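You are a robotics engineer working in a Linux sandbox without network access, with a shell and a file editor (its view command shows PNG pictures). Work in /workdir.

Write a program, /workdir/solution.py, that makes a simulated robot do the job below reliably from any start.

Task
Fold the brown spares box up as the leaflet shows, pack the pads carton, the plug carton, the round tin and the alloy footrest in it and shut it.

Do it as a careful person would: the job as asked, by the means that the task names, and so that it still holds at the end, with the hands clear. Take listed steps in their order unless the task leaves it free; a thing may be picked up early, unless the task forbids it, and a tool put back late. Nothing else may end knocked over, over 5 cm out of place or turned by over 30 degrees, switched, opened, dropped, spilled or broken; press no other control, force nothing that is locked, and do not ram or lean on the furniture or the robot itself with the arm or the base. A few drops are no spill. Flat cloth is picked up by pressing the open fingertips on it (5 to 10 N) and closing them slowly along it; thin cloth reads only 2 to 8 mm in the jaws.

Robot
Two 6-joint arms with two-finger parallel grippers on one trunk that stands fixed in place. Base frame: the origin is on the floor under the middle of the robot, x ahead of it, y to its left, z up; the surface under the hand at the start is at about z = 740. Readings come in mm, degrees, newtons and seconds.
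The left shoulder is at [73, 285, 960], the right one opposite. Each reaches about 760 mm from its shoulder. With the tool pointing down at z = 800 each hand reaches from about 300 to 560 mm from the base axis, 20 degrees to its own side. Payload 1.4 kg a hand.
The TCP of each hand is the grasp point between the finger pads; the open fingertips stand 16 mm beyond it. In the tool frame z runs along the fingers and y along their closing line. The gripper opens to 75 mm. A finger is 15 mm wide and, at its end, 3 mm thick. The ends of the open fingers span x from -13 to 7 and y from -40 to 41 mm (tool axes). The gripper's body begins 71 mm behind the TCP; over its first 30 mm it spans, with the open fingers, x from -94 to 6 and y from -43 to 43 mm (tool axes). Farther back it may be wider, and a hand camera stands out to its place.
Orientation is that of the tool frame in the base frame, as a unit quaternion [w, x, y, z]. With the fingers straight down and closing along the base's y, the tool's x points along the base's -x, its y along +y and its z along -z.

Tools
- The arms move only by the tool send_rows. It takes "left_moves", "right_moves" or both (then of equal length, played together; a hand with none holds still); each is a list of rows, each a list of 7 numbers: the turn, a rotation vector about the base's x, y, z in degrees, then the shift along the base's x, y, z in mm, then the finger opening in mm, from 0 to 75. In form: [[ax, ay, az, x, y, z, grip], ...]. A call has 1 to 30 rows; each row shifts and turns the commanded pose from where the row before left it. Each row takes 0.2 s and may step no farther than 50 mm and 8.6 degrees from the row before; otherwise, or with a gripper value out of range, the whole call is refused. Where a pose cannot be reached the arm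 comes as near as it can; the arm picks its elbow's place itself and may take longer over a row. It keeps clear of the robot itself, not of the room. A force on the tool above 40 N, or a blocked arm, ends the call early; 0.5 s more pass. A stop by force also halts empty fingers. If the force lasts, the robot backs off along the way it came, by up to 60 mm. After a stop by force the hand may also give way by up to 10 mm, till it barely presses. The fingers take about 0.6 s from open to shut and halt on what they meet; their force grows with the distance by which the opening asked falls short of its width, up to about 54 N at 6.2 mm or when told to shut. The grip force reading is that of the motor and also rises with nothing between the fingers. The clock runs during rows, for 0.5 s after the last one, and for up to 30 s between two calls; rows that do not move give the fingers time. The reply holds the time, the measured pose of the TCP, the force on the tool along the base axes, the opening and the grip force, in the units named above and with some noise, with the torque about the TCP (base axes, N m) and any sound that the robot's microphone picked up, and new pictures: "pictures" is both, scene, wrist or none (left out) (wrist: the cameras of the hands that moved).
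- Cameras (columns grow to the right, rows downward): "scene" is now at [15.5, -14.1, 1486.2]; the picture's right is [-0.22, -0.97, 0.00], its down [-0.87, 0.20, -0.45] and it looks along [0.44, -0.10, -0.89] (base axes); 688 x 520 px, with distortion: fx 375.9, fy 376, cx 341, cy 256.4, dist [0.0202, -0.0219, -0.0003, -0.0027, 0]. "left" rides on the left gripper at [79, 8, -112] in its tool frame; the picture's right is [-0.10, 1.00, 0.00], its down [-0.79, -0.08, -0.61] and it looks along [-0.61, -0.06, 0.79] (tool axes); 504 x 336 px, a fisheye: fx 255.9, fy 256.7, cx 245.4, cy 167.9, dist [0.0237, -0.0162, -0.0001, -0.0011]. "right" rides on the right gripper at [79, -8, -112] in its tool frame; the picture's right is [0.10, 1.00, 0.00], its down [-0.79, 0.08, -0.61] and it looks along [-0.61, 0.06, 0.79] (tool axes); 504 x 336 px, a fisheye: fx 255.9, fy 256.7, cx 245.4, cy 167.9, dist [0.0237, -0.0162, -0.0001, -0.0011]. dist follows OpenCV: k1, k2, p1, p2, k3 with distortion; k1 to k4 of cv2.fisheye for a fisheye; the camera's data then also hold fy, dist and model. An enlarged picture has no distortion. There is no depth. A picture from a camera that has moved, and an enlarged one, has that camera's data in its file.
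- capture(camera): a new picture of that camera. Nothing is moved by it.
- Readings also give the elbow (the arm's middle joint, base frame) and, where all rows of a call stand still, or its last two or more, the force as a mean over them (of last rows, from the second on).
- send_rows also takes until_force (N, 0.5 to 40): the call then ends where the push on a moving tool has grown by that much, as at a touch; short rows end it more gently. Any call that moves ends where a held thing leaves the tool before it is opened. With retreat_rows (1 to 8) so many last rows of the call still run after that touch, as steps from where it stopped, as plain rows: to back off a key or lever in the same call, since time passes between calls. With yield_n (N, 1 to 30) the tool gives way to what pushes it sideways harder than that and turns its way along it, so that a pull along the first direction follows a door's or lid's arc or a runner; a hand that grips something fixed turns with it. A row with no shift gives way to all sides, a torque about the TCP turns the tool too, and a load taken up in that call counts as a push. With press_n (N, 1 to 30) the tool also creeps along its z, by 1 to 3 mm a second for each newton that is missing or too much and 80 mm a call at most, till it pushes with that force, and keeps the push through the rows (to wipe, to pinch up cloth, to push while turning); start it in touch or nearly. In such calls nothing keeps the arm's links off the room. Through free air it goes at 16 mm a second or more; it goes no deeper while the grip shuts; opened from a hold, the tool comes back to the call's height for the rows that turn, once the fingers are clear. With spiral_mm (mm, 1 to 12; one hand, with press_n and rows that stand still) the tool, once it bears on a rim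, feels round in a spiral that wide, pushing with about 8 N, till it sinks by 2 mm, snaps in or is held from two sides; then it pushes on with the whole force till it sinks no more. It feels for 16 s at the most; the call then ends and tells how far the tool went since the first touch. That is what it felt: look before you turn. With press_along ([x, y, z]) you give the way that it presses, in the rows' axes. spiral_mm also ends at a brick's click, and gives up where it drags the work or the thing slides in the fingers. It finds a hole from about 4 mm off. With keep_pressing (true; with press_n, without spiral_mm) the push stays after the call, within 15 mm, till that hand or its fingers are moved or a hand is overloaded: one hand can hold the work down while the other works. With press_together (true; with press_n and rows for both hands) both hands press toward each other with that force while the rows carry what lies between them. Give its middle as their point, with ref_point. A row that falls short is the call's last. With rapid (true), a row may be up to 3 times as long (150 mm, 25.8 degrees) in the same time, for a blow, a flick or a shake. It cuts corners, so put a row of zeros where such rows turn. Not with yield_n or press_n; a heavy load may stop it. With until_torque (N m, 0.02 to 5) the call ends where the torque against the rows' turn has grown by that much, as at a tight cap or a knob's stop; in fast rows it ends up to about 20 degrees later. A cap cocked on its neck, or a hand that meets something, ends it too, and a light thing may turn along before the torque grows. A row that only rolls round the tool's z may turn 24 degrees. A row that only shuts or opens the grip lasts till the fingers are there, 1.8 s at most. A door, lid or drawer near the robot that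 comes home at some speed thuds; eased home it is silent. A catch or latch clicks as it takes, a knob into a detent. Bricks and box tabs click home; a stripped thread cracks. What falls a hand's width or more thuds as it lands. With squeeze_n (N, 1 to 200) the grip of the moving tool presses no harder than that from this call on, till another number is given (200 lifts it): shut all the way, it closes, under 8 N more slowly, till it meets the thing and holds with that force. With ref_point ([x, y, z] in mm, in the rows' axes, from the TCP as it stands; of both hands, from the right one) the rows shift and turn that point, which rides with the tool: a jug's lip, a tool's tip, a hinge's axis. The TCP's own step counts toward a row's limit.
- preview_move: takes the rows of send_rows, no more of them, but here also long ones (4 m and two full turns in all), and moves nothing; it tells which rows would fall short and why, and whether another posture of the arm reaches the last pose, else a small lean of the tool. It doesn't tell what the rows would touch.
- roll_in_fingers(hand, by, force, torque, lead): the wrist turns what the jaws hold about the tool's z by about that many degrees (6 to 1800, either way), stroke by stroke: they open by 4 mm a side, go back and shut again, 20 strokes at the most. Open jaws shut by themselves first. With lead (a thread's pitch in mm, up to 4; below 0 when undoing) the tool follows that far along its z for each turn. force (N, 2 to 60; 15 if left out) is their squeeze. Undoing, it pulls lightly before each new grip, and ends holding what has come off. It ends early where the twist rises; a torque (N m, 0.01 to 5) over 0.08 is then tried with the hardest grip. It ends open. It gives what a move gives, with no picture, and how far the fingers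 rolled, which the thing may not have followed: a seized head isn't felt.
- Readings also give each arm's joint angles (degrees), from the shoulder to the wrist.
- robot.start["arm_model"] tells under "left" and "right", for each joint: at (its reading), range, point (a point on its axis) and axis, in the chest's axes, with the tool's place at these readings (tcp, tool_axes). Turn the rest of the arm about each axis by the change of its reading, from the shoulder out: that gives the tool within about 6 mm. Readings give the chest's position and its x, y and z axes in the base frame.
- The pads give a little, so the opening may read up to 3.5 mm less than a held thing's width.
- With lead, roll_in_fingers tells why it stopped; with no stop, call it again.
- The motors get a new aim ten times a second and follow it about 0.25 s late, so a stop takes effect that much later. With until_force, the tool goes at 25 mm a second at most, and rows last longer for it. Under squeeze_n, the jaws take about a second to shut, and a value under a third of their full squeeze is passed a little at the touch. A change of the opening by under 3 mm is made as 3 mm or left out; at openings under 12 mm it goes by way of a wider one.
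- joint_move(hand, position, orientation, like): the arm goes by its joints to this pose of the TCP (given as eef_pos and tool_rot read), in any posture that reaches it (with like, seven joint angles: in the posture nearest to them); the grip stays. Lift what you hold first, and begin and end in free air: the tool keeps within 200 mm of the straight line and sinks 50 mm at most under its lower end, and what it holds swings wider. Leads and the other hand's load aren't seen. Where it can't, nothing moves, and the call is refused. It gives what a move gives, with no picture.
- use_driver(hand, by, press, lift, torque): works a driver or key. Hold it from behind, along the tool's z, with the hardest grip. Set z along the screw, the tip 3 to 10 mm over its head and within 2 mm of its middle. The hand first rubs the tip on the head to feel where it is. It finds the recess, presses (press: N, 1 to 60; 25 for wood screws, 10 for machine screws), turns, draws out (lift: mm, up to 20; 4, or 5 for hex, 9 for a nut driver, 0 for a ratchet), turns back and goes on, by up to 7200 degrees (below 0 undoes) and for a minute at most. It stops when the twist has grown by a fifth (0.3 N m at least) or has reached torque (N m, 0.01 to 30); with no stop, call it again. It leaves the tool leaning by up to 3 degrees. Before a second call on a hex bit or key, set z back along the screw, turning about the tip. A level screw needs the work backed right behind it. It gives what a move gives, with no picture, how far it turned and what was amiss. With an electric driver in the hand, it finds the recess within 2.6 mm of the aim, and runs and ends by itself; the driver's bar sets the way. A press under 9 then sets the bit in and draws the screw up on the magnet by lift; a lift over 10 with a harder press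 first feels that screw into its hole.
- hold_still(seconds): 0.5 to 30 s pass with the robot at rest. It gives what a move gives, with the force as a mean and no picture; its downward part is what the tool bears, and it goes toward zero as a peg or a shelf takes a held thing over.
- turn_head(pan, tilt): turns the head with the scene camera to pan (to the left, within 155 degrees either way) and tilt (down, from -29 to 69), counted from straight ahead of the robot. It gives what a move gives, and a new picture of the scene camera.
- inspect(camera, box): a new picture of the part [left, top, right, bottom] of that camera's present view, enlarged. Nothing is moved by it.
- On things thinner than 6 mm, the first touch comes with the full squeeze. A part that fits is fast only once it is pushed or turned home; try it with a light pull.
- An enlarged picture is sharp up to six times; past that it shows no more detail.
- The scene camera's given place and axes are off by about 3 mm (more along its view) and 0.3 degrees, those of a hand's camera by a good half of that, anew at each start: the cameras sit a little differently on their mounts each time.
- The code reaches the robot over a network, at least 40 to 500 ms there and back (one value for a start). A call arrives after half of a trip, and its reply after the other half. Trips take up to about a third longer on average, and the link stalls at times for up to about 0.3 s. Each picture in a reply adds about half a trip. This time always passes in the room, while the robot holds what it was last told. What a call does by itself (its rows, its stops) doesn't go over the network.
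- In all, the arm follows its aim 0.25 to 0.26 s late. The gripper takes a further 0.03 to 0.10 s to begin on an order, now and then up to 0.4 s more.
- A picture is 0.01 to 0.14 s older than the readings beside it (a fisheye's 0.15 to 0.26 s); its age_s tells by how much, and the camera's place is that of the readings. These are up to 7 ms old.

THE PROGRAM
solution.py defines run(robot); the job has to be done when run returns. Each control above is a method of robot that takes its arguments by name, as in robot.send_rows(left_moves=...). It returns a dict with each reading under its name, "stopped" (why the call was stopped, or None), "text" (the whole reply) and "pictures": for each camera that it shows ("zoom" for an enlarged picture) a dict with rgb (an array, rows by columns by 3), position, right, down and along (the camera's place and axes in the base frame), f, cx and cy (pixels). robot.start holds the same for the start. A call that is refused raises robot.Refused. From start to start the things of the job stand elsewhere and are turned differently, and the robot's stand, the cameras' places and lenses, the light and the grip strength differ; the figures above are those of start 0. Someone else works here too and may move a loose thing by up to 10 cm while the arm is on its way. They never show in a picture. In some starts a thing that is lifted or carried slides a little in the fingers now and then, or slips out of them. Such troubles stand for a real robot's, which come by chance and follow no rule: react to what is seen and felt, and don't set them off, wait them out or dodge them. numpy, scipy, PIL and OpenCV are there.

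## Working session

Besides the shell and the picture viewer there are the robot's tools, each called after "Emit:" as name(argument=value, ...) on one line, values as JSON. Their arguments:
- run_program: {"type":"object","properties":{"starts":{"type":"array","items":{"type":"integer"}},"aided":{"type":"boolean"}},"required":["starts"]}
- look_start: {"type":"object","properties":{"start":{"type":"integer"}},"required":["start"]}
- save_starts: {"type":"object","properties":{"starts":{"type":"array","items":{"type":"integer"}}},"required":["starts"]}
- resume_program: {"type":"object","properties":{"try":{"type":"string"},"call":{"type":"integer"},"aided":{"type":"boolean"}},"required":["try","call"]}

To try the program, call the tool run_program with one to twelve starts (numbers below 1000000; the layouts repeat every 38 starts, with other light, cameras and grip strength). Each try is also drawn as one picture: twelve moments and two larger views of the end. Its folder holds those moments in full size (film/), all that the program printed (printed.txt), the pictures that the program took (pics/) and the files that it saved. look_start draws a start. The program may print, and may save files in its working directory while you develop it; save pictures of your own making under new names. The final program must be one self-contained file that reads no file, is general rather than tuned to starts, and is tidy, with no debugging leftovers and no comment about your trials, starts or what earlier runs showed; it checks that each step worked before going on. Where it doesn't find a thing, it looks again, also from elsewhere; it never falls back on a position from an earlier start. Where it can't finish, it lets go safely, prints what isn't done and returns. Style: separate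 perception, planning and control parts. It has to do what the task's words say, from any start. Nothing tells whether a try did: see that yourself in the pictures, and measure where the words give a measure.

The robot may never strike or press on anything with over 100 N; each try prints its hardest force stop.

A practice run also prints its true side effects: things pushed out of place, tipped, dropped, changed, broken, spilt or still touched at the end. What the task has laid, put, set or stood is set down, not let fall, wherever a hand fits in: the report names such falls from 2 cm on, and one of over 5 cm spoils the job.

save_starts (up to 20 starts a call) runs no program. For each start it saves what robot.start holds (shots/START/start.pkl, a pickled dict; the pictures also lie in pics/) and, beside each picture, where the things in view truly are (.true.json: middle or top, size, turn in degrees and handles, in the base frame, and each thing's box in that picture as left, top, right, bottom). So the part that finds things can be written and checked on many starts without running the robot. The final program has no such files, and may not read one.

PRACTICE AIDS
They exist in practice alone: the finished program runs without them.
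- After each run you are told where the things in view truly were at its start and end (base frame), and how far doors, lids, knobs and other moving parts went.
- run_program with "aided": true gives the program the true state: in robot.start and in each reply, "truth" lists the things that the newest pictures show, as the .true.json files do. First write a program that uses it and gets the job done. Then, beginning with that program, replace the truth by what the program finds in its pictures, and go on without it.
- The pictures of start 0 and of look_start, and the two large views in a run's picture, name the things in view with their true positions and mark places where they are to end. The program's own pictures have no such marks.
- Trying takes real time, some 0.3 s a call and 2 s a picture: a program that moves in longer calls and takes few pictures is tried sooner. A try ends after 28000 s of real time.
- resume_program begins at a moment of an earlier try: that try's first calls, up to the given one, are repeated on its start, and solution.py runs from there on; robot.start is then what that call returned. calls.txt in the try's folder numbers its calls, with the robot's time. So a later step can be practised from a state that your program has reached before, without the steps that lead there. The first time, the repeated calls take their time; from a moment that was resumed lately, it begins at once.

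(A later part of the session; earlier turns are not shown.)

```bash
cd /workdir; ls; ls lib exp tmp | head -150; wc -l lib/*.py; cat tmp/s.sh tmp/c.sh tmp/build.sh
```

```text
__pycache__
exp
lib
pics
runs
shots
solution.py
start0
tmp
exp:
cal.py
cal2.py
common.py
e1.py
e10.py
e11.py
e12.py
e13.py
e14.py
e15.py
e16.py
e17.py
e18.py
e2.py
e3.py
e4.py
e5.py
e6.py
e7.py
e8.py
e9.py
full.py

lib:
a_geom.py
b_model.py
c_vision.py
d_control.py
e_eyes.py
f_plan.py
g_hands.py
h_fold.py
i_pack.py
j_job.py

tmp:
an3.py
an4.py
an_cal.py
an_cal2.py
build.sh
c.sh
cal.pkl
dev.py
f_plan_old.py
f_plan_sweep.py
fake.py
g_hands_sweep.py
hv.py
kin.py
lay.py
lg.sh
lib_054
m0.png
m1.png
m31.png
m35.png
mont.py
o.png
o2.png
ortho.py
pics.py
r1.py
reach.py
s.sh
search2.py
sh.sh
stock.pkl
t1.py
t10.py
t11.py
t12.py
t2.py
t3.py
t5.py
t6.py
t7.py
t8.py
t9.py
v1.py
v2.py
v3.py
v4.py
v5.py
v6.py
viz.py
   258 lib/a_geom.py
   162 lib/b_model.py
   317 lib/c_vision.py
   284 lib/d_control.py
   151 lib/e_eyes.py
   245 lib/f_plan.py
   163 lib/g_hands.py
   245 lib/h_fold.py
   134 lib/i_pack.py
   126 lib/j_job.py
  2085 total
#!/bin/bash
# s.sh RUN [grep -v pattern]: compact log of every start of a run
for d in /workdir/runs/$(printf %03d $1)_*; do echo "== $(basename $d)"; grep -v "${2:-^zzz}" $d/log.txt | sed -E 's/ lag [0-9]+\/[0-9]+//; s/ miss \[[^]]*\]//; s/ 74[12] / /; s/ +/ /g; s/\[ /[/g; s/\.0\b//g; s/-0\b/0/g; s/ \| *$//' | cut -c1-210; done
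#!/bin/bash
# c.sh RUNDIR from to [grep -v]: compact slice of one log
grep -v "${4:-^zzz}" /workdir/runs/$1/log.txt | sed -n "/$2/,/$3/p" | sed -E 's/ lag [0-9]+\/[0-9]+//; s/ miss \[[^]]*\]//; s/ 74[12] / /; s/ +/ /g; s/\[ /[/g; s/\.0\b//g; s/-0\b/0/g; s/ \| *$//; s/ rot \[[^]]*\]//' | cut -c1-170
#!/bin/bash
# usage: build.sh experiment.py [checkpoint.pkl ...]
cd /workdir; cat lib/[a-k]_*.py exp/common.py $1 > solution.py
shift
if [ -n "$1" ]; then python3 -c "
import base64,zlib,sys
print('CK =',repr([base64.b64encode(zlib.compress(open(f,'rb').read())).decode() for f in sys.argv[1:]]))" "$@" >> solution.py; fi
python3 -m py_compile solution.py
```

```bash
cd /workdir; cat lib/h_fold.py
```

```text
# ======================================================================
# The job: folding
# ======================================================================

class Folder(Worker):
    """Folds the blank up."""

    def stroke(self, arm, jaw, inset, start, lean):
        """The outer pad bears on the panel's edge and carries it up while the hand rolls inward over its heel."""
        steps = []
        for angle in np.linspace(-3, lean, int(lean / 3.5) + 1)[1:]:
            heel = np.interp(angle, (5, 20), (inset, 3))
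            span = jaw.span(angle, heel, start)
            steps.append(jaw.standing(angle, heel, span, 17 - angle / 10, grip=min(arm.grip, span - 15), inward=2))
        self.bear(arm, steps, 22 - lean / 12, speed=70)
        tell(self.rig, " lever %d %.0f" % (lean, span), arm, jaw.frame, jaw.heel(arm.opening))  # dev

    def pinch(self, arm, jaw, inset, lean):
        """Shut the jaws on the half raised panel and bend it far past upright."""
        path = zip(np.linspace(inset, 5, 5), np.linspace(arm.opening - 6, 0, 5))
        self.bear(arm, [jaw.standing(0, u, max(g, 3), 10, grip=g) for u, g in path] + [jaw.standing(0, 5, 3, 10, wait=0.6)],
                  10, squeeze_n=200)
        tell(self.rig, " pinch", arm, jaw.frame, jaw.heel(arm.opening))  # dev
        steps = [jaw.standing(a, 5, 3, 10 + a / 15) for a in np.linspace(0, lean, 8)]
        for step, angle in zip(steps, np.linspace(0, lean, 8)):
            step.push[3:] += jaw.axis * crease_moment(90 + angle, jaw.length) / 1000
        self.bear(arm, steps + steps[-1:] * 2, 14, speed=100)
        tell(self.rig, " bent %d" % lean, arm, jaw.frame, jaw.heel(arm.opening))  # dev

    def lever(self, arm, jaw, start, lean, bend):
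        """Stand across the crease and work the panel further up. Returns whether the jaws got it by its faces."""
        wide = min(75.0, jaw.depth + 24)
        inset = min(13.0, wide - jaw.depth - 7)
        self.rig.move(arm, jaw.standing(-3, inset, wide, height=60, grip=wide), jaw.standing(-3, inset, wide, height=10), speed=110)
        press = 22 if start < 30 else 14
        self.bear(arm, [jaw.standing(-3, inset, wide, force, wait=0.6, both=True) for force in (3, press - 5, press - 5)], press, speed=40)
        half = inset + 0.42 * jaw.depth - 3
        span = max(half, jaw.span(0, inset, start))
        self.bear(arm, [jaw.standing(-3, inset, span, press - 5, grip=half, wait=0.8, both=True)] * 2, press, squeeze_n=18)
        tell(self.rig, " shut", arm, jaw.frame, jaw.heel(arm.opening))  # dev
        pinched = start > 15 and arm.opening < half + 9
        if pinched:
            self.pinch(arm, jaw, inset, min(lean, bend))
        else:
            self.stroke(arm, jaw, inset, start, min(lean, 42) if start < 5 else lean)
        now, inset, wide = np.degrees(np.arcsin(jaw.frame[:3, 0] @ arm.goal[:3, 2])), 6, 40 if pinched else min(wide, 68)
        self.rig.move(arm, jaw.standing(now, inset, wide, min(8.0, -arm.push[2]), grip=wide, wait=0.8), squeeze_n=200)
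        self.rig.hold_measured([arm], 8)
        self.rig.move(arm, jaw.standing(min(now, 10 if pinched else 30), inset, wide, height=12),
                      jaw.standing(0, inset + 6, wide, height=50), jaw.standing(0, 25, 75, height=75, grip=75), speed=130, free=True)
        return pinched

    def crease(self, name, along, camera, place, tilt=0.0, bend=58, least=55, room=12.0):
        """With the box at this place, lever a flat panel up till the jaws can take it, and bend it that far past upright,
        so that it stays at least that steep. tilt helps the wrist with that last bend."""
        arm, pinched = self.left, False
        for _ in range(14):
            if self.box[name] >= least + 12 * (not pinched):
                return
            self.bring(*place, 25, room=room)
            self.park(self.right)
            stance = name, along, camera, tilt * (self.box[name] > 30)
            above = Straddle(self.box, *stance).standing(0, 25, 75, height=75).pose
            if max(distance(arm.goal, above)[0] / 30, distance(arm.goal, above)[1] / 10) > 1:
                self.travel(arm, above, 75)
                self.look(arm)
            jaw, start = Straddle(self.box, *stance), self.box[name]
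            lean = jaw.greatest_lean(arm, 58 if start > 30 and bend > 20 else 48, self.leaflet)
            pinched = self.lever(arm, jaw, start, lean, bend)
            tell(self.rig, name)  # dev
            self.eyes.touched()
            self.look(arm, **{name: (0, 90 if pinched else min(90, start + 48))})
        raise Failure("the %s panel does not stay up" % name)

    def flatten(self, name, along, spot, press):
        """While the right hand holds the blank at the spot, lay a raised panel over as far as it goes, so that it keeps square."""
        arm, jaw = self.left, Straddle(self.box, name, along, Y)
        reach, outward = jaw.depth - 9, jaw.frame[:3, 0]

        def touch(angle, lean, force):
            pose = jaw.pose(lean, reach * cosd(angle) + 2 * sind(angle), reach * sind(angle) + 3, jaw.heel(0))
            return Step(pose, 0, force * (Z * cosd(angle) - outward * sind(angle)))
        first = jaw.pose(4, reach * cosd(min(self.box[name], 80)) + 16, reach - 4, jaw.heel(0))
        self.travel(arm, raised(first, 40), 0)
        self.hold(self.right, self.box.pose @ hand(0, (90, 28), (*spot, CARD)), 20)
        self.rig.move(arm, first, touch(90, 2, 1), touch(110, -3, 2), touch(128, -9, 4), touch(144, -15, 5), speed=90)
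        tell(self.rig, " over", arm, jaw.frame, jaw.heel(0))  # dev
        self.bear(arm, [touch(152, -18, force) for force in (press / 2, *[press - 5] * 4)], press,
                  along=-Z * 0.92 - outward * 0.39, speed=40)
        tell(self.rig, " pressed", arm, jaw.frame, jaw.heel(0))  # dev
        self.rig.hold_measured([arm], 8)
        self.rig.move(arm, touch(125, -9, 1), touch(100, 0, 0), raised(touch(75, 4, 0).pose, 15), raised(first, 45), speed=120)
        self.lift_off(self.right)
        tell(self.rig, name)  # dev

    def stand_up(self, name, along, spot, press, square):
        """Set a side or a wing upright: crease it, then lay it over."""
        near, y = name.startswith("near"), 120 if PANELS[name].parent == "floor" else -90
        if near:
            self.crease(name, along, Y, (max(395.0, self.bench[0] + 110), y), tilt=20)
        else:
            self.crease(name, along, Y, (372, y), room=50)
        self.flatten(name, along + 22 * (y < 0), spot, press)
        self.expect(**{name: square})
        self.look(self.left, **{name: (30, 110)})
        if self.box[name] < square - 16:
            raise Failure("the %s panel does not keep square" % name)

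    def ear_stance(self, arm, name):
        """The way of taking an ear that leaves the arm the most room throughout."""
        holder = self.rig.other(arm)
        around = holder.hulls(holder.goal, 0) + self.leaflet

        def merit(stance):
            poses = [ear_grip(self.box, name, angle, *stance).pose for angle in (12, 40, 75, 110, 148)]
            return min(min(2 * arm.margin(pose), clearance(arm.hulls(pose, 30), around))
                       for pose in poses + [raised(poses[0], 45), raised(poses[2], 45)]) - abs(stance[1]) / 2
        stance = max(((sense, tilt) for sense in (1, -1) for tilt in (0, 14, -14, 22, -22)), key=merit)
        log("  stance", stance, round(merit(stance)))  # dev
        return stance

    def tuck_ear(self, arm, name):
        """Take an ear by its faces and turn it far past square."""
        stance, folds = self.ear_stance(arm, name), {}

        def grip(angle):
            return ear_grip(self.box, name, max(12, angle), *stance)
        for _ in range(3):
            self.travel(arm, raised(grip(self.box[name]).pose, 45), 50)
            self.look(arm, **folds)
            start = grip(self.box[name]).pose
            self.rig.move(arm, raised(start, 35), start, speed=90, free=True)
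            self.rig.move(arm, Step(start, 0, wait=0.8))
            tell(self.rig, " got " + name, arm, self.box.pose)  # dev
            if arm.opening > 1:
                self.rig.move(arm, *(grip(a) for a in (*range(30, 151, 15), 150) if a > self.box[name]), speed=130)
                tell(self.rig, " turned " + name, arm, self.box.pose)  # dev
            turned = arm.opening > 1 and distance(arm.pose, grip(150).pose)[1] < 25
            if turned:
                self.rig.move(arm, *(grip(angle).pose for angle in range(135, 74, -15)), speed=130)
            self.rig.move(arm, Step(arm.goal, 34, wait=0.6), raised(arm.goal, 50), speed=130)
            tell(self.rig, " left " + name)  # dev
            if turned:
                return self.expect(**{name: 78.0})
            folds = {name: (0, 80)}
        raise Failure("the %s ear does not stay in" % name)

    def tuck_ears(self, arm, names, spot):
        """One hand holds the blank down at the spot while the other turns two ears in."""
        holder, names = self.rig.other(arm), [name for name in names if self.box[name] < 65]
        if names:
            self.travel(arm, self.box.pose @ hand(0, (90 * holder.side, 35), (0, 190 * arm.side, 110)), 50)
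            self.hold(holder, self.box.pose @ hand(0, (90 * arm.side, 25), (*spot, CARD)), 20)
            for name in names:
                self.tuck_ear(arm, name)
            self.lift_off(holder)

    def roll_front(self):
        """Raise the front wall, roll its top and inner wall over the ears and press the tabs home with the palm."""
        arm = self.right
        self.travel(arm, front_path(self.box)[0][0].pose, 0)
        self.hold(self.left, self.box.pose @ hand(0, (-90, 20), (-35, 42, CARD)), 20)
        self.look(arm)
        enter, rise, roll, shut = front_path(self.box)
        jaw = Straddle(self.box, "front", 0, -X)  # dev
        self.rig.move(arm, *enter, speed=70)
        self.rig.move(arm, *rise, speed=80)
        tell(self.rig, " risen", arm, jaw.frame, jaw.heel(arm.opening - 3))  # dev
        stop = self.rig.follow(arm, roll, within=7)
        tell(self.rig, " rolled %s" % (stop or "")[:20], arm, jaw.frame, jaw.heel(arm.opening - 3))  # dev
        if not stop:
            for step in shut + shut[-1:]:
                self.rig.move(arm, step, speed=40)
            tell(self.rig, " squeezed", arm, jaw.frame, jaw.heel(arm.opening - 3))  # dev
            tip = arm.point(TIP)
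            for height, press in ((66, 0), (58, 6), (56, 14), (55, 22), (54, 28), (54, 33)):
                stop = self.rig.move(arm, hem_press(self.box, tip, height, press, 9), speed=70)
                tell(self.rig, " palm %d z %.0f" % (press, arm.point(PALM)[2] - TABLE_Z), arm, jaw.frame, jaw.heel(arm.opening - 3))  # dev
                if stop and press > 20:
                    break
            self.rig.move(arm, hem_press(self.box, tip, 60, 0, 9), hem_press(self.box, tip, 66, 0, 30))
        self.rig.move(arm, Step(arm.goal, 36), raised(arm.goal, 70), speed=100)
        self.lift_off(self.left)
        tell(self.rig, "front")  # dev

    def raise_back(self):
        """Lift the lid by its flap till the back wall stands upright, and let it down again as far as it springs."""
        arm = self.left

        def start(out, up):
            return frame(pos=self.box.pose[:3, 1] * out + Z * up) @ lid_touch(self.box, 0, 0, 178, -48).pose
        self.travel(arm, start(45, 60), 0)
        self.look(arm)
        self.hold(self.right, self.box.pose @ hand(0, (90, 25), (-20, -20, CARD)), 15)
        rows = ((0, 0, 178), (12, 6, 175), (28, 9, 172), (45, 10, 165), (62, 10, 145), (78, 10, 125), (92, 14, 110))
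        path = [lid_touch(self.box, *row, -48) for row in rows]
        self.rig.move(arm, start(45, 0), *path[:3], speed=90)
        tell(self.rig, " lifted", arm)  # dev
        self.rig.move(arm, *path[3:], speed=110)
        tell(self.rig, " upright", arm)  # dev
        self.rig.move(arm, *path[-2:2:-1], lid_touch(self.box, 25, 0, 162, -48, 0), start(30, 110), speed=130)
        self.lift_off(self.right)
        tell(self.rig, "back")  # dev

    def shut_lid(self):
        """The left hand brings the lid down; the right steadies the box and then steers the flap inside the front wall."""
        left, right, box = self.left, self.right, self.box
        front = Straddle(box, "front", 0, -X)

        def finger(lean, u, z, push=0.0):
            return Step(front.pose(lean, u, z, front.heel(0)), 0, -front.frame[:3, 0] * push, wait=0.4)

        def lid(back, fold, *touch):
            return lid_touch(box, back, max(fold, box["lid"]), *touch)
        back = Straddle(box, "back", 0, -X)  # dev
        self.travel(left, lid(box["back"] - 18, 0, 150, -48).pose, 0)
        self.rig.robot.capture(camera="scene")  # dev
        self.hold(right, finger(-60, -16, 60).pose, 12)
        rows = (max(50, box["back"]), 8, 110, -48), (70, 10, 90, -48), (92, 12, 75, -48, 2.7), (92, 32, 72, -44, 2.7)
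        self.rig.move(left, *(lid(*row) for row in rows), lid(92, 50, 74, -34, 2.7), speed=90)
        tell(self.rig, " half", left, back.frame, back.heel(0))  # dev
        self.rig.hold_measured([right], 8)
        self.holder = None
        self.rig.move(right, finger(-55, 15, 76), finger(-45, 50, 72), finger(-25, 50, 64), speed=130)
        self.rig.follow(left, [lid(92, 65, 76, -25, 2.7)], within=3, most=4)
        tell(self.rig, " low", left, back.frame, back.heel(0))  # dev
        self.rig.robot.capture(camera="right"); self.rig.robot.capture(camera="scene")  # dev
        for u, push in ((22, 0), (8, 2.5), (-3, 3.5), (-14, 4)):
            self.rig.move_both({left: [lid(92, 66, 76, -25, 2.7 + 0.7 * push)], right: [finger(-25, u, 64, push)]}, speed=50)
            tell(self.rig, " flap", right, front.frame, front.heel(0))  # dev
        self.rig.follow(right, [finger(-25, -14, 64, 4)], within=4, most=4)
        tell(self.rig, " flap", right, front.frame, front.heel(0))  # dev
        self.rig.robot.capture(camera="right"); self.rig.robot.capture(camera="scene")  # dev
        for fold, u, push in ((71, -14, 4), (76, -13, 4), (81, -11, 3)):
            self.rig.move_both({left: [lid(92, fold, 76, -25, 5.5)], right: [finger(-25, u, 64, push)]}, speed=25)
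            tell(self.rig, " in %d" % fold, left, back.frame, back.heel(0))  # dev
        self.rig.move(right, finger(-25, 10, 66), finger(-25, 40, 75), speed=90)
        tell(self.rig, " out", right, front.frame, front.heel(0))  # dev
        for reach, press in ((76, 7), (130, 7), (130, 12)):
            self.rig.move(left, lid(90, 90, reach, -25, press), speed=50)
            tell(self.rig, " home %d" % press, left, back.frame, back.heel(0))  # dev
        self.rig.move(left, lid(90, 90, 130, -25, 0), raised(lid(90, 90, 130, -25).pose, 70), speed=70)
        tell(self.rig, "shut")  # dev
```

```bash
cd /workdir; cat lib/f_plan.py lib/g_hands.py
```

```text
# ======================================================================
# Planning: hand poses and paths, worked out from the box as it is seen
# ======================================================================

def hand(yaw, lean, tip, at=TIP):
    """A tool pose with its point at on tip; lean: the direction that the fingers point to, and how far from down."""
    rot = turn(vec(sind(lean[0]), -cosd(lean[0]), 0), lean[1]) @ turn(Z, yaw) @ DOWN
    return frame(rot, vec(*tip) - rot @ at)


def raised(pose, height):
    return frame(pos=Z * height) @ pose


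def drawn_back(pose, length):
    return pose @ frame(pos=-Z * length)


def free_way(arm, target, grip, obstacles, speed):
    """Samples that take the arm to the target clear of the obstacles, over the top where need be."""
    def room(q):
        hulls = arm.hulls(arm.error.true_pose(q, np.zeros(6)), max(grip, arm.grip))
        return min(clearance(hulls, obstacles, 25.0), min(hull[:, 2].min() for hull in hulls[:5]) - TABLE_Z)

    needed = min(room(arm.goal_q), room(arm.joints_for(target)[0]), 25.0) - 3
    best = None
    for height in (0, 120, 190, 260, 330):
        lifted = [raised(pose, TABLE_Z + height - pose[2, 3]) for pose in (arm.goal, target)
                  if pose[2, 3] < TABLE_Z + height - 10]
        samples = arm.swing([pose for pose in lifted if arm.margin(pose) > 0] + [target], grip, speed)
        least = min(room(q) for q, _, _ in samples)
        if least >= needed:
            return samples
        if best is None or least > best[0]:
            best = least, samples
    if best[0] <= 0 < needed:
        raise Failure("the %s arm finds no free way" % arm.name)
    return best[1]


def crease_moment(angle, length):
    """What a crease of this length resists with (N mm) when first bent to this angle."""
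    return length / 167 * min(13.0 * angle, 250.0)


class Straddle:
    """The jaws across a crease whose inner panel lies on the bench: u runs outward from the crease, z up from the
    bench, and lean tips the hand inward. The hand camera is on the side that camera (a world direction) names, and
    tilt tips the hand to that side."""

    def __init__(self, box, name, along, camera, tilt=0.0):
        panel = PANELS[name]
        side = np.cross(Z, panel.outward)
        place = frame(np.c_[panel.outward, side, Z], panel.hinge * (1, 1, 0) + np.abs(side) * along)
        self.frame = box.frames()[panel.parent] @ place
        self.depth = {"inner": 50.9, "top": 57.6}.get(name, panel.depth)
        self.axis, self.length = -self.frame[:3, 1], np.linalg.norm(panel.outline[0] - panel.outline[-1])
        self.sense = np.sign(self.frame[:3, 1] @ camera)
        self.rot = turn(Z, -90 * self.sense) @ DOWN @ turn(Y, -tilt)
        self.tip = TIP + X * 4.5 * (tilt > 0)

    def pose(self, lean, u, z, at):
        rot = turn(Y, -lean) @ self.rot
        return self.frame @ frame(rot, vec(u, 0, z) - rot @ at)

    def heel(self, opening):
        """The inner fingertip's outer corner, in the tool frame."""
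        return self.tip - Y * self.sense * (opening / 2 + 3)

    def standing(self, lean, inset, opening, press=0.0, height=CARD, grip=None, wait=0.0, both=False, inward=0.0):
        """The inner fingertip on the inner panel, its heel inset from the crease; both: the press is shared."""
        heel, push = self.heel(opening), -Z * press - self.frame[:3, 0] * inward
        return Step(self.pose(lean, -inset, height, heel), grip, push, self.tip if both else heel, wait)

    def span(self, lean, inset, start):
        """The opening while the outer pad carries the panel's edge along from the angle start."""
        rise = min(self.depth * sind(start) + inset * sind(lean), 0.9 * self.depth)
        return np.sqrt(self.depth ** 2 - rise ** 2) + inset * cosd(lean) - 3

    def greatest_lean(self, arm, wanted, obstacles):
        for lean in range(20, wanted + 1, 2):
            poses = [self.standing(lean, *place).pose for place in ((18, 45), (6, 3))]
            if min(map(arm.margin, poses)) < 3 or clearance(arm.hulls(poses[1], 3), obstacles, 3.0) < 3:
                return lean - 2
        return wanted


def ear_grip(box, name, angle, sense, tilt):
    """The jaws on an ear's top edge; sense 1 has the hand camera beyond the ear's free end, -1 over its crease."""
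    panel = PANELS[name]
    down, outward = -PANELS[panel.parent].outward, panel.outward
    rot = np.c_[outward * sense, np.cross(down, outward * sense), down] @ turn(Y, -tilt)
    place, rest = (box.changed(**{panel.parent: side, name: angle}).frames()[name]
                   for side in (84, np.interp(angle, (0, 60), (box[panel.parent], 82))))
    rot, spot = place[:3, :3] @ rot, apply(rest, -down * 123 + outward * 120 + Z * CARD / 2)
    torque = place[:3, :3] @ panel.axis * crease_moment(angle, 48) / 1000
    return Step(frame(rot, spot - rot @ TIP), None, np.r_[0, 0, 0, torque])


FRONT_GRIP = -45.0
PALM = vec(-90, 0, -71)


def front_path(box):
    """Three lists of waypoints: the shut fingers go under the front strip; they raise the wall; the outer finger backs
    the wall while the inner one rolls the strip over the ears and down."""
    jaw = Straddle(box, "front", FRONT_GRIP, -X)

    def step(u, z, lean, opening, inward, down):
        pose = jaw.pose(lean, u, z, jaw.heel(max(opening, 9 * (u < 0)) - 3))
        return Step(pose, opening, -jaw.frame[:3, 0] * inward - Z * down, jaw.heel(opening), 0.4)

    def on_inner(front, top, inner, reach):
        place = box.changed(front=front, top=top, inner=inner).frames()["inner"]
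        return apply(inverse(jaw.frame) @ place, PANELS["inner"].hinge * Y - Y * reach)[::2]
    bend = box["inner"] + 8
    # the inner fingertip's place; lean and opening; the push inward and down
    enter = (125, 70, -48, 0, 0, 0), (125, 14, -48, 0, 0, 0), (95, 7, -48, 0, 0, 0), (72, 6, -48, 0, 0, 0)
    rise = ((62, 8, -48, 0, 3, -1), (57, 18, -48, 0, 3, -3), (50, 32, -48, 0, 3, -3), (39, 45, -48, 0, 3, -2),
            (28, 53, -48, 0, 3, 0), (*on_inner(62, 3, bend, 12), -48, 0, 3, 0))
    roll = ((*on_inner(68, 4, bend + 2, 24), -50, 36, 3, 1), (*on_inner(82, 7, bend + 10, 26), -42, 38, 4, 3),
            (*on_inner(90, 15, 70, 28), -32, 36, 5, 6), (*on_inner(90, 28, 72, 30), -20, 36, 5, 9),
            (*on_inner(90, 40, 75, 32), -8, 36, 4, 13), (*on_inner(90, 52, 78, 34), -2, 33, 3, 16),
            (*on_inner(90, 65, 80, 36), 0, 29, 2, 17))
    shut = (-21, 26, 0, 20, 1, 13), (-11, 22, 0, 9, 0, 8)
    return [[step(*row) for row in rows] for rows in (enter, rise, roll, shut)]


def hem_press(box, tip, rise, press, grip):
    """The jaws, their tip left in its place on the double wall, tipped along the wall till the palm is at this height."""
    reach = PALM - TIP
    level = np.degrees(np.arcsin((TABLE_Z + rise - tip[2]) / np.linalg.norm(reach)))
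    rot = Straddle(box, "front", 0, -X, level - np.degrees(np.arctan(reach[2] / reach[0]))).pose(0, 0, 0, TIP)[:3, :3]
    return Step(frame(rot, tip - rot @ TIP), grip, -Z * press, PALM, 0.4)


def lid_touch(box, back, lid, reach, lean, push=1.2):
    """The shut fingertips on the outside of the lid, reach from its crease, or of the flap if the lid ends before."""
    jaw, name = Straddle(box, "back", 0, -X), "lid" if reach < PANELS["lid"].depth else "flap"
    place = box.changed(back=back, lid=lid, flap=box["flap"] + 8).frames()[name]
    u, _, z = apply(inverse(jaw.frame) @ place, (PANELS["lid"].hinge + Y * reach) * Y)
    return Step(jaw.pose(lean, u, z, jaw.heel(0)), 0, place[:3, 2] * push)


WORK_EDGE = -250.0
PACKING = {"pads carton": (-3, 32), "plug carton": (52, 2), "round tin": (-3, -42), "alloy footrest": (-55, 2)}
HOVER = 60.0


def out_of_the_way(arm, thing, bench, reach=470.0):
    """Whether the thing lies on the bench beside the folding work, where the hand takes it from above."""
    low, high = thing.hull().min(0), thing.hull().max(0)
    return (high[1] < WORK_EDGE and low[1] > bench[1] + 18 and low[0] > bench[0] + 18 and thing.place[0] > 255
            and np.linalg.norm((thing.place - arm.kin.base)[:2]) < reach)


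def parking_places(arm, thing, bench, others):
    """Places out of the way, filled from the near side, that leave the jaws room round this thing and the others."""
    places = [Thing(thing.kind, x, y, yaw) for x in np.arange(280, 570, 12.0) for y in np.arange(-280, -440, -12.0)
              for yaw in range(0, 360, 30)]
    places.sort(key=lambda p: p.place[0] + abs(p.place[1] + 304) + 30 * abs(cosd(p.yaw)) + abs(wrap(p.yaw - thing.yaw)) / 9)
    free = []
    for beside, reach in ((26, 470), (17, 505)):
        for place in places:
            if len(free) < 150 and out_of_the_way(arm, place, bench, reach) and min(
                    clearance([place.hull(beside)], [other.hull() for other in others], 1.0),
                    clearance([place.hull()], [other.hull(beside) for other in others], 1.0)) > 0.5:
                free.append(place)
    return free


def packing_places(box, kind):
    """The thing's place in the box, lying either way round, and then places a little off it."""
    x, y = PACKING[kind.name]
    return [Thing(kind, *apply(box.pose, (x + dx, y + dy, 0))[:2], box["yaw"] + yaw, CARD)
            for dx, dy in ((0, 0), (4, 0), (-4, 0), (0, -6), (8, -3), (-8, -3)) for yaw in (90, 270)]


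def grasps(thing, steepest):
    """Ways to take the thing, the plainest first: the thing as the jaws face it, and the tool's pose in its frame."""
    length, width, _ = thing.kind.size
    options = []
    for yaw in range(0, 360, 15 if thing.kind.round else 180):
        for lean in (0, 12, -12, 24, -24, 36, -36, 46, -46):
            for tilt in (0,) if width > 30 else (0, 12, -12, 22, -22):
                for shift in (0,) if thing.kind.round else (0, length / 4, -length / 4):
                    rot = turn(X, tilt) @ turn(Y, lean) @ DOWN
                    grasp = frame(rot, vec(shift, 0, 13 + 0.2 * abs(tilt)) - rot @ (TIP - 8 * Z))
                    cost = abs(lean) + 3 * abs(tilt) + abs(shift)
                    options.append((cost + abs(wrap(thing.yaw + yaw - 45)) / 25, thing.turned(thing.yaw + yaw), grasp))
    return [option[1:] for option in sorted(options, key=lambda option: option[0]) if option[0] < steepest]


def hand_fits(arm, pose, opening, obstacles, room):
    """Whether the hand can come down to this pose along its fingers."""
    if min(arm.margin(pose), arm.margin(drawn_back(pose, HOVER))) < 2:
        return False
    hulls = arm.hulls(pose, opening)
    return (min(hull[:, 2].min() for hull in hulls[2:]) > TABLE_Z + 12 and clearance(hulls[:2], obstacles, room) >= room
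            and clearance(hulls[2:], obstacles, 8.0) >= 8)


def carry_way(arm, grasp, thing, target, obstacles):
    """Tool poses that carry the thing level and as low as is clear to over the target, or None."""
    swing = wrap(target.yaw - thing.yaw)
    for height in (32, 74):
        for angle in (swing, swing - 360 * np.sign(swing)):
            stops = [Thing(thing.kind, *(thing.place + (target.place - thing.place) * share)[:2], thing.yaw + angle * share, height)
                     for share in np.linspace(0, 1, 9)]
            if all(arm.margin(stop.pose @ grasp) > 1 for stop in stops) and all(
                    clearance([stop.hull()] + arm.hulls(stop.pose @ grasp, 50)[2:], obstacles, 8.0) >= 8 for stop in stops):
                return [stop.pose @ grasp for stop in stops]
    return None


def plan_transfer(arm, thing, targets, obstacles, steepest):
    """The thing as the jaws face it, the grasp, the opening to come down with and the target; None if there is no way."""
    width = thing.kind.size[1]
    standing = [hull for hull in obstacles if hull[:, 2].max() > TABLE_Z + 6]
    for faced, grasp in grasps(thing, steepest):
        for opening in (width + 22, width + 13):
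            if hand_fits(arm, faced.pose @ grasp, opening, standing, 2.0):
                for target in targets:
                    if (hand_fits(arm, target.pose @ grasp, width + 9, standing, 0.5)
                            and clearance([target.hull()], standing, 2.0) >= 2 and carry_way(arm, grasp, faced, target, standing)):
                        return faced, grasp, opening, target
                break
    return None


def rake_pose(arm, thing, obstacles):
    """The shut fingers hooked over the far edge of a thing that lies too far off to be taken, and the way to draw it."""
    out = unit((thing.place - arm.kin.base) * (1, 1, 0))
    across = thing.pose[:3, 1] * np.sign(thing.pose[:3, 1] @ out)
    way = across if across @ out > 0.7 and not thing.kind.round else out
    tip = thing.place + way * (((thing.hull() - thing.place) @ way).max() + 11) + Z * 11
    azimuth = np.degrees(np.arctan2(out[1], out[0]))
    for lean in (25, 35, 42, 48, 53):
        for yaw in (90, -90):
            pose = hand(azimuth + yaw, (azimuth, lean), tip)
            if hand_fits(arm, pose, 0, obstacles, 2.0):
                return pose, -way
    raise Failure("the %s lies where the hand cannot take it" % thing.kind.name)


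# ======================================================================
# The job: moving about, looking and shifting the box
# ======================================================================

PARK = {"left": frame(DOWN, (250, 520, 1000)), "right": frame(DOWN, (250, -480, 1000))}
SURVEY = {"left": ((-20, (0, 15), (20, 120, 110)), (-80, (-90, 30), (-20, 20, 80)),
                   (30, (0, 10), (-40, 200, 80)), (-90, (0, 25), (-120, 60, 70))),
          "right": ((90, (90, 35), (0, -60, 80)), (40, (40, 20), (-30, -80, 110)),
                    (90, (0, 30), (-120, 0, 70)), (0, (60, 25), (-40, -140, 80)))}


class Worker:
    """The robot at the bench: what all steps of the job share."""

    def __init__(self, robot):
        self.rig = Rig(robot)
        self.eyes = Eyes(self.rig)
        self.left, self.right = self.rig.arms
        self.holder, self.bench, self.leaflet, self.things = None, None, [], {}

    @property
    def box(self):
        return self.eyes.box

    def expect(self, **folds):
        self.eyes.box = self.box.changed(**folds)

    def others(self, name):
        return [thing for key, thing in self.things.items() if key != name]

    def obstacles(self, arm, without=None):
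        other = self.rig.other(arm)
        return (other.hulls(other.pose, other.opening) + self.leaflet + [thing.hull() for thing in self.others(without)]
                + (self.box.slabs() if self.box else []))

    def travel(self, arm, pose, grip=None, speed=200.0):
        samples = free_way(arm, pose, arm.grip if grip is None else grip, self.obstacles(arm), speed)
        if self.rig.play({arm: samples}, free=True):
            raise Failure("the %s arm was stopped on its way" % arm.name)

    def park(self, *arms):
        for arm in arms or self.rig.arms:
            if distance(arm.goal, PARK[arm.name])[0] > 30:
                self.travel(arm, PARK[arm.name])

    def review(self, **folds):
        """Take the hands out of the view and find the box anew. Returns whether it is as it should be."""
        self.park()
        good = self.eyes.review(**folds)
        seen(self.eyes, None, good, folds)  # dev
        return good

    def look(self, arm, **folds):
        """Look at the box from where the hand is; if it isn't where it should be, find it and look again."""
        self.eyes.touched(5.0, 1.5)
        good = self.eyes.look(arm, **folds)
        seen(self.eyes, arm, good, folds)  # dev
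        if good or self.holder:
            return
        stance, grip = inverse(self.box.pose) @ arm.goal, arm.grip
        if not (self.review(**folds) or self.review(**self.eyes.doubtful(folds))):
            raise Failure("the box is not seen clearly")
        if arm.margin(self.box.pose @ stance) > 0:
            self.travel(arm, self.box.pose @ stance, grip)
            good = self.eyes.look(arm, **folds)
            seen(self.eyes, arm, good, folds)  # dev

    def take_stock(self):
        """Find the flat blank, the bench's edges and the leaflet."""
        self.rig.move_both({arm: [PARK[arm.name]] for arm in self.rig.arms}, speed=220)
        for pan, tilt in ((12, 62), (-10, 62), (35, 58)):
            view = self.eyes.scene(self.rig.take(self.rig.robot.turn_head(pan=pan, tilt=tilt)))
            box, share = find_box(view, Box(400, 100, 0), np.arange(-180, 180, 2.0))
            if share > 0.4 and self.eyes.level_on(box):
                self.bench, self.leaflet = find_bench(view), find_leaflet(view)
                log("bench", self.bench, "leaflet", self.leaflet and self.leaflet[0][:2, :2].round().tolist())  # dev
                return
        raise Failure("the flat blank is not to be seen")

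    def survey(self, arm, views=4):
        """Learn the arm's pose error from several views of the blank."""
        for yaw, lean, tip in SURVEY[arm.name][:views]:
            spot = self.box.pose[:3, 3] + tip
            poses = [hand(yaw, lean, spot + share * (vec(370, 150 * arm.side, spot[2]) - spot)) for share in (0, 0.25, 0.5, 0.7)]
            for pose in [pose for pose in poses if arm.margin(pose) > 2][:1]:
                self.travel(arm, pose)
                good = self.eyes.look(arm)
                seen(self.eyes, arm, good)  # dev
                if not good:
                    self.review()

    def drag(self, spots, goal):
        """Slide the box to the goal under the open fingertips of one hand, or of both, which can turn it.
        spots: for each hand the places on the box where it may stand."""
        stands, shifts = {}, {}
        for arm, places in spots.items():
            options = [(hand(yaw, (yaw, lean), apply(self.box.pose, spot) + Z * lean / 10), apply(goal.pose, spot) - apply(self.box.pose, spot))
                       for spot in places for lean in (0, 10, 20, 30)[2 * len(spots) - 2:] for yaw in (-60 * arm.side, -35 * arm.side)]
            stands[arm], shifts[arm] = max(options, key=lambda option: min(
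                8, *(arm.margin(frame(pos=option[1] * share + Z * height) @ option[0]) for share in (0, 1) for height in (0, 75))))
            self.travel(arm, raised(stands[arm], 75), 75)
        self.rig.move_both({arm: [raised(pose, 8)] for arm, pose in stands.items()}, speed=120)
        self.rig.move_both({arm: [raised(pose, 2), Step(pose, push=-Z * 11, wait=0.8)] for arm, pose in stands.items()}, speed=50)
        first, rest = {arm: arm.point(TIP) for arm in spots}, dict(shifts)
        for _ in range(3):
            paths = {}
            for arm in spots:
                push = 11 * (0.5 * rest[arm] / max(3.0, np.linalg.norm(rest[arm])) - Z)
                before, stands[arm] = stands[arm], frame(pos=rest[arm]) @ stands[arm]
                paths[arm] = [Step(before, push=push), Step(stands[arm], push=push), Step(stands[arm], push=push, wait=0.4)]
            self.rig.move_both(paths, speed=80)
            rest = {arm: (shifts[arm] - arm.point(TIP) + first[arm]) * (1, 1, 0) for arm in spots}
            tell(self.rig, " drag %s" % np.round(list(rest.values())).tolist())  # dev
            if all(rest[arm] @ unit(shifts[arm]) < 5 for arm in spots):
                break
        ends = {arm: frame(pos=(arm.point(TIP) - apply(pose, TIP)) * (1, 1, 0)) @ pose for arm, pose in stands.items()}
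        self.rig.move_both({arm: [Step(end, push=-Z * 8), end, raised(end, 8), raised(end, 75)] for arm, end in ends.items()},
                           speed=120, free=True)
        tell(self.rig, "dragged")  # dev
        x, y, _ = goal.pose[:3, 3] - np.mean(list(rest.values()), axis=0)
        self.eyes.box = goal.changed(x=x, y=y)
        self.eyes.touched(angle=3.0 + len(spots))
        self.look(next(iter(spots)))

    def bring(self, x, y, within=12.0, yaw=None, room=12.0):
        """Shift the box to this place, or as near to it as leaves room to the leaflet; if a yaw is given, turn it to that."""
        for _ in range(8):
            box = self.box
            swing = 0 if yaw is None or abs(y - box["y"]) > 110 else wrap(yaw - box["yaw"])
            goal = box.changed(x=x, y=y, yaw=box["yaw"] + np.clip(swing, -24, 24) * (abs(swing) > 5))
            while clearance(goal.slabs(), self.leaflet, room) < room:
                goal = goal.changed(x=goal["x"] - 3)
            across = (0, 55, -55, 115, -115) if box["near"] < 20 > box["far"] else (0,)
            if abs(swing) > 5:
                ahead = 110 * (box["front"] > 45)
                self.drag({self.left: [vec(dx, ahead + 115, CARD) for dx in across],
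                           self.right: [vec(dx, ahead - 100, CARD) for dx in across]}, goal)
            elif distance(box.pose, goal.pose)[0] > within or clearance(box.slabs(), self.leaflet, room) < room - 8:
                arm = self.left if y + box["y"] > 0 or box["near_back"] > 45 else self.right
                self.park(self.rig.other(arm))
                self.drag({arm: [vec(dx - 10, 215 if box["near_back"] > 45 else 20 * arm.side, CARD) for dx in across[:3]]}, goal)
            else:
                return

    def bear(self, arm, steps, press, along=-Z, **options):
        """Follow the steps while the robot keeps the tool bearing down with press; its aim drifts by that."""
        return self.rig.move(arm, *steps, press_n=float(press), press_along=along.tolist(), **options)

    def hold(self, arm, pose, press):
        """Set the shut fingertips down on the card and keep it pressed to the bench."""
        self.travel(arm, raised(pose, 25), 0)
        self.rig.move(arm, raised(pose, 8), speed=80)
        self.bear(arm, [Step(pose, push=-Z * force, wait=0.6) for force in (3, press - 8, press - 8)], press,
                  speed=40, keep_pressing=True)
        self.holder = arm
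        tell(self.rig, "hold", arm, self.box.pose)  # dev

    def lift_off(self, arm, height=70.0):
        self.rig.hold_measured([arm], 10)
        self.rig.move(arm, raised(arm.pose, height))
        self.holder = None if arm is self.holder else self.holder
```

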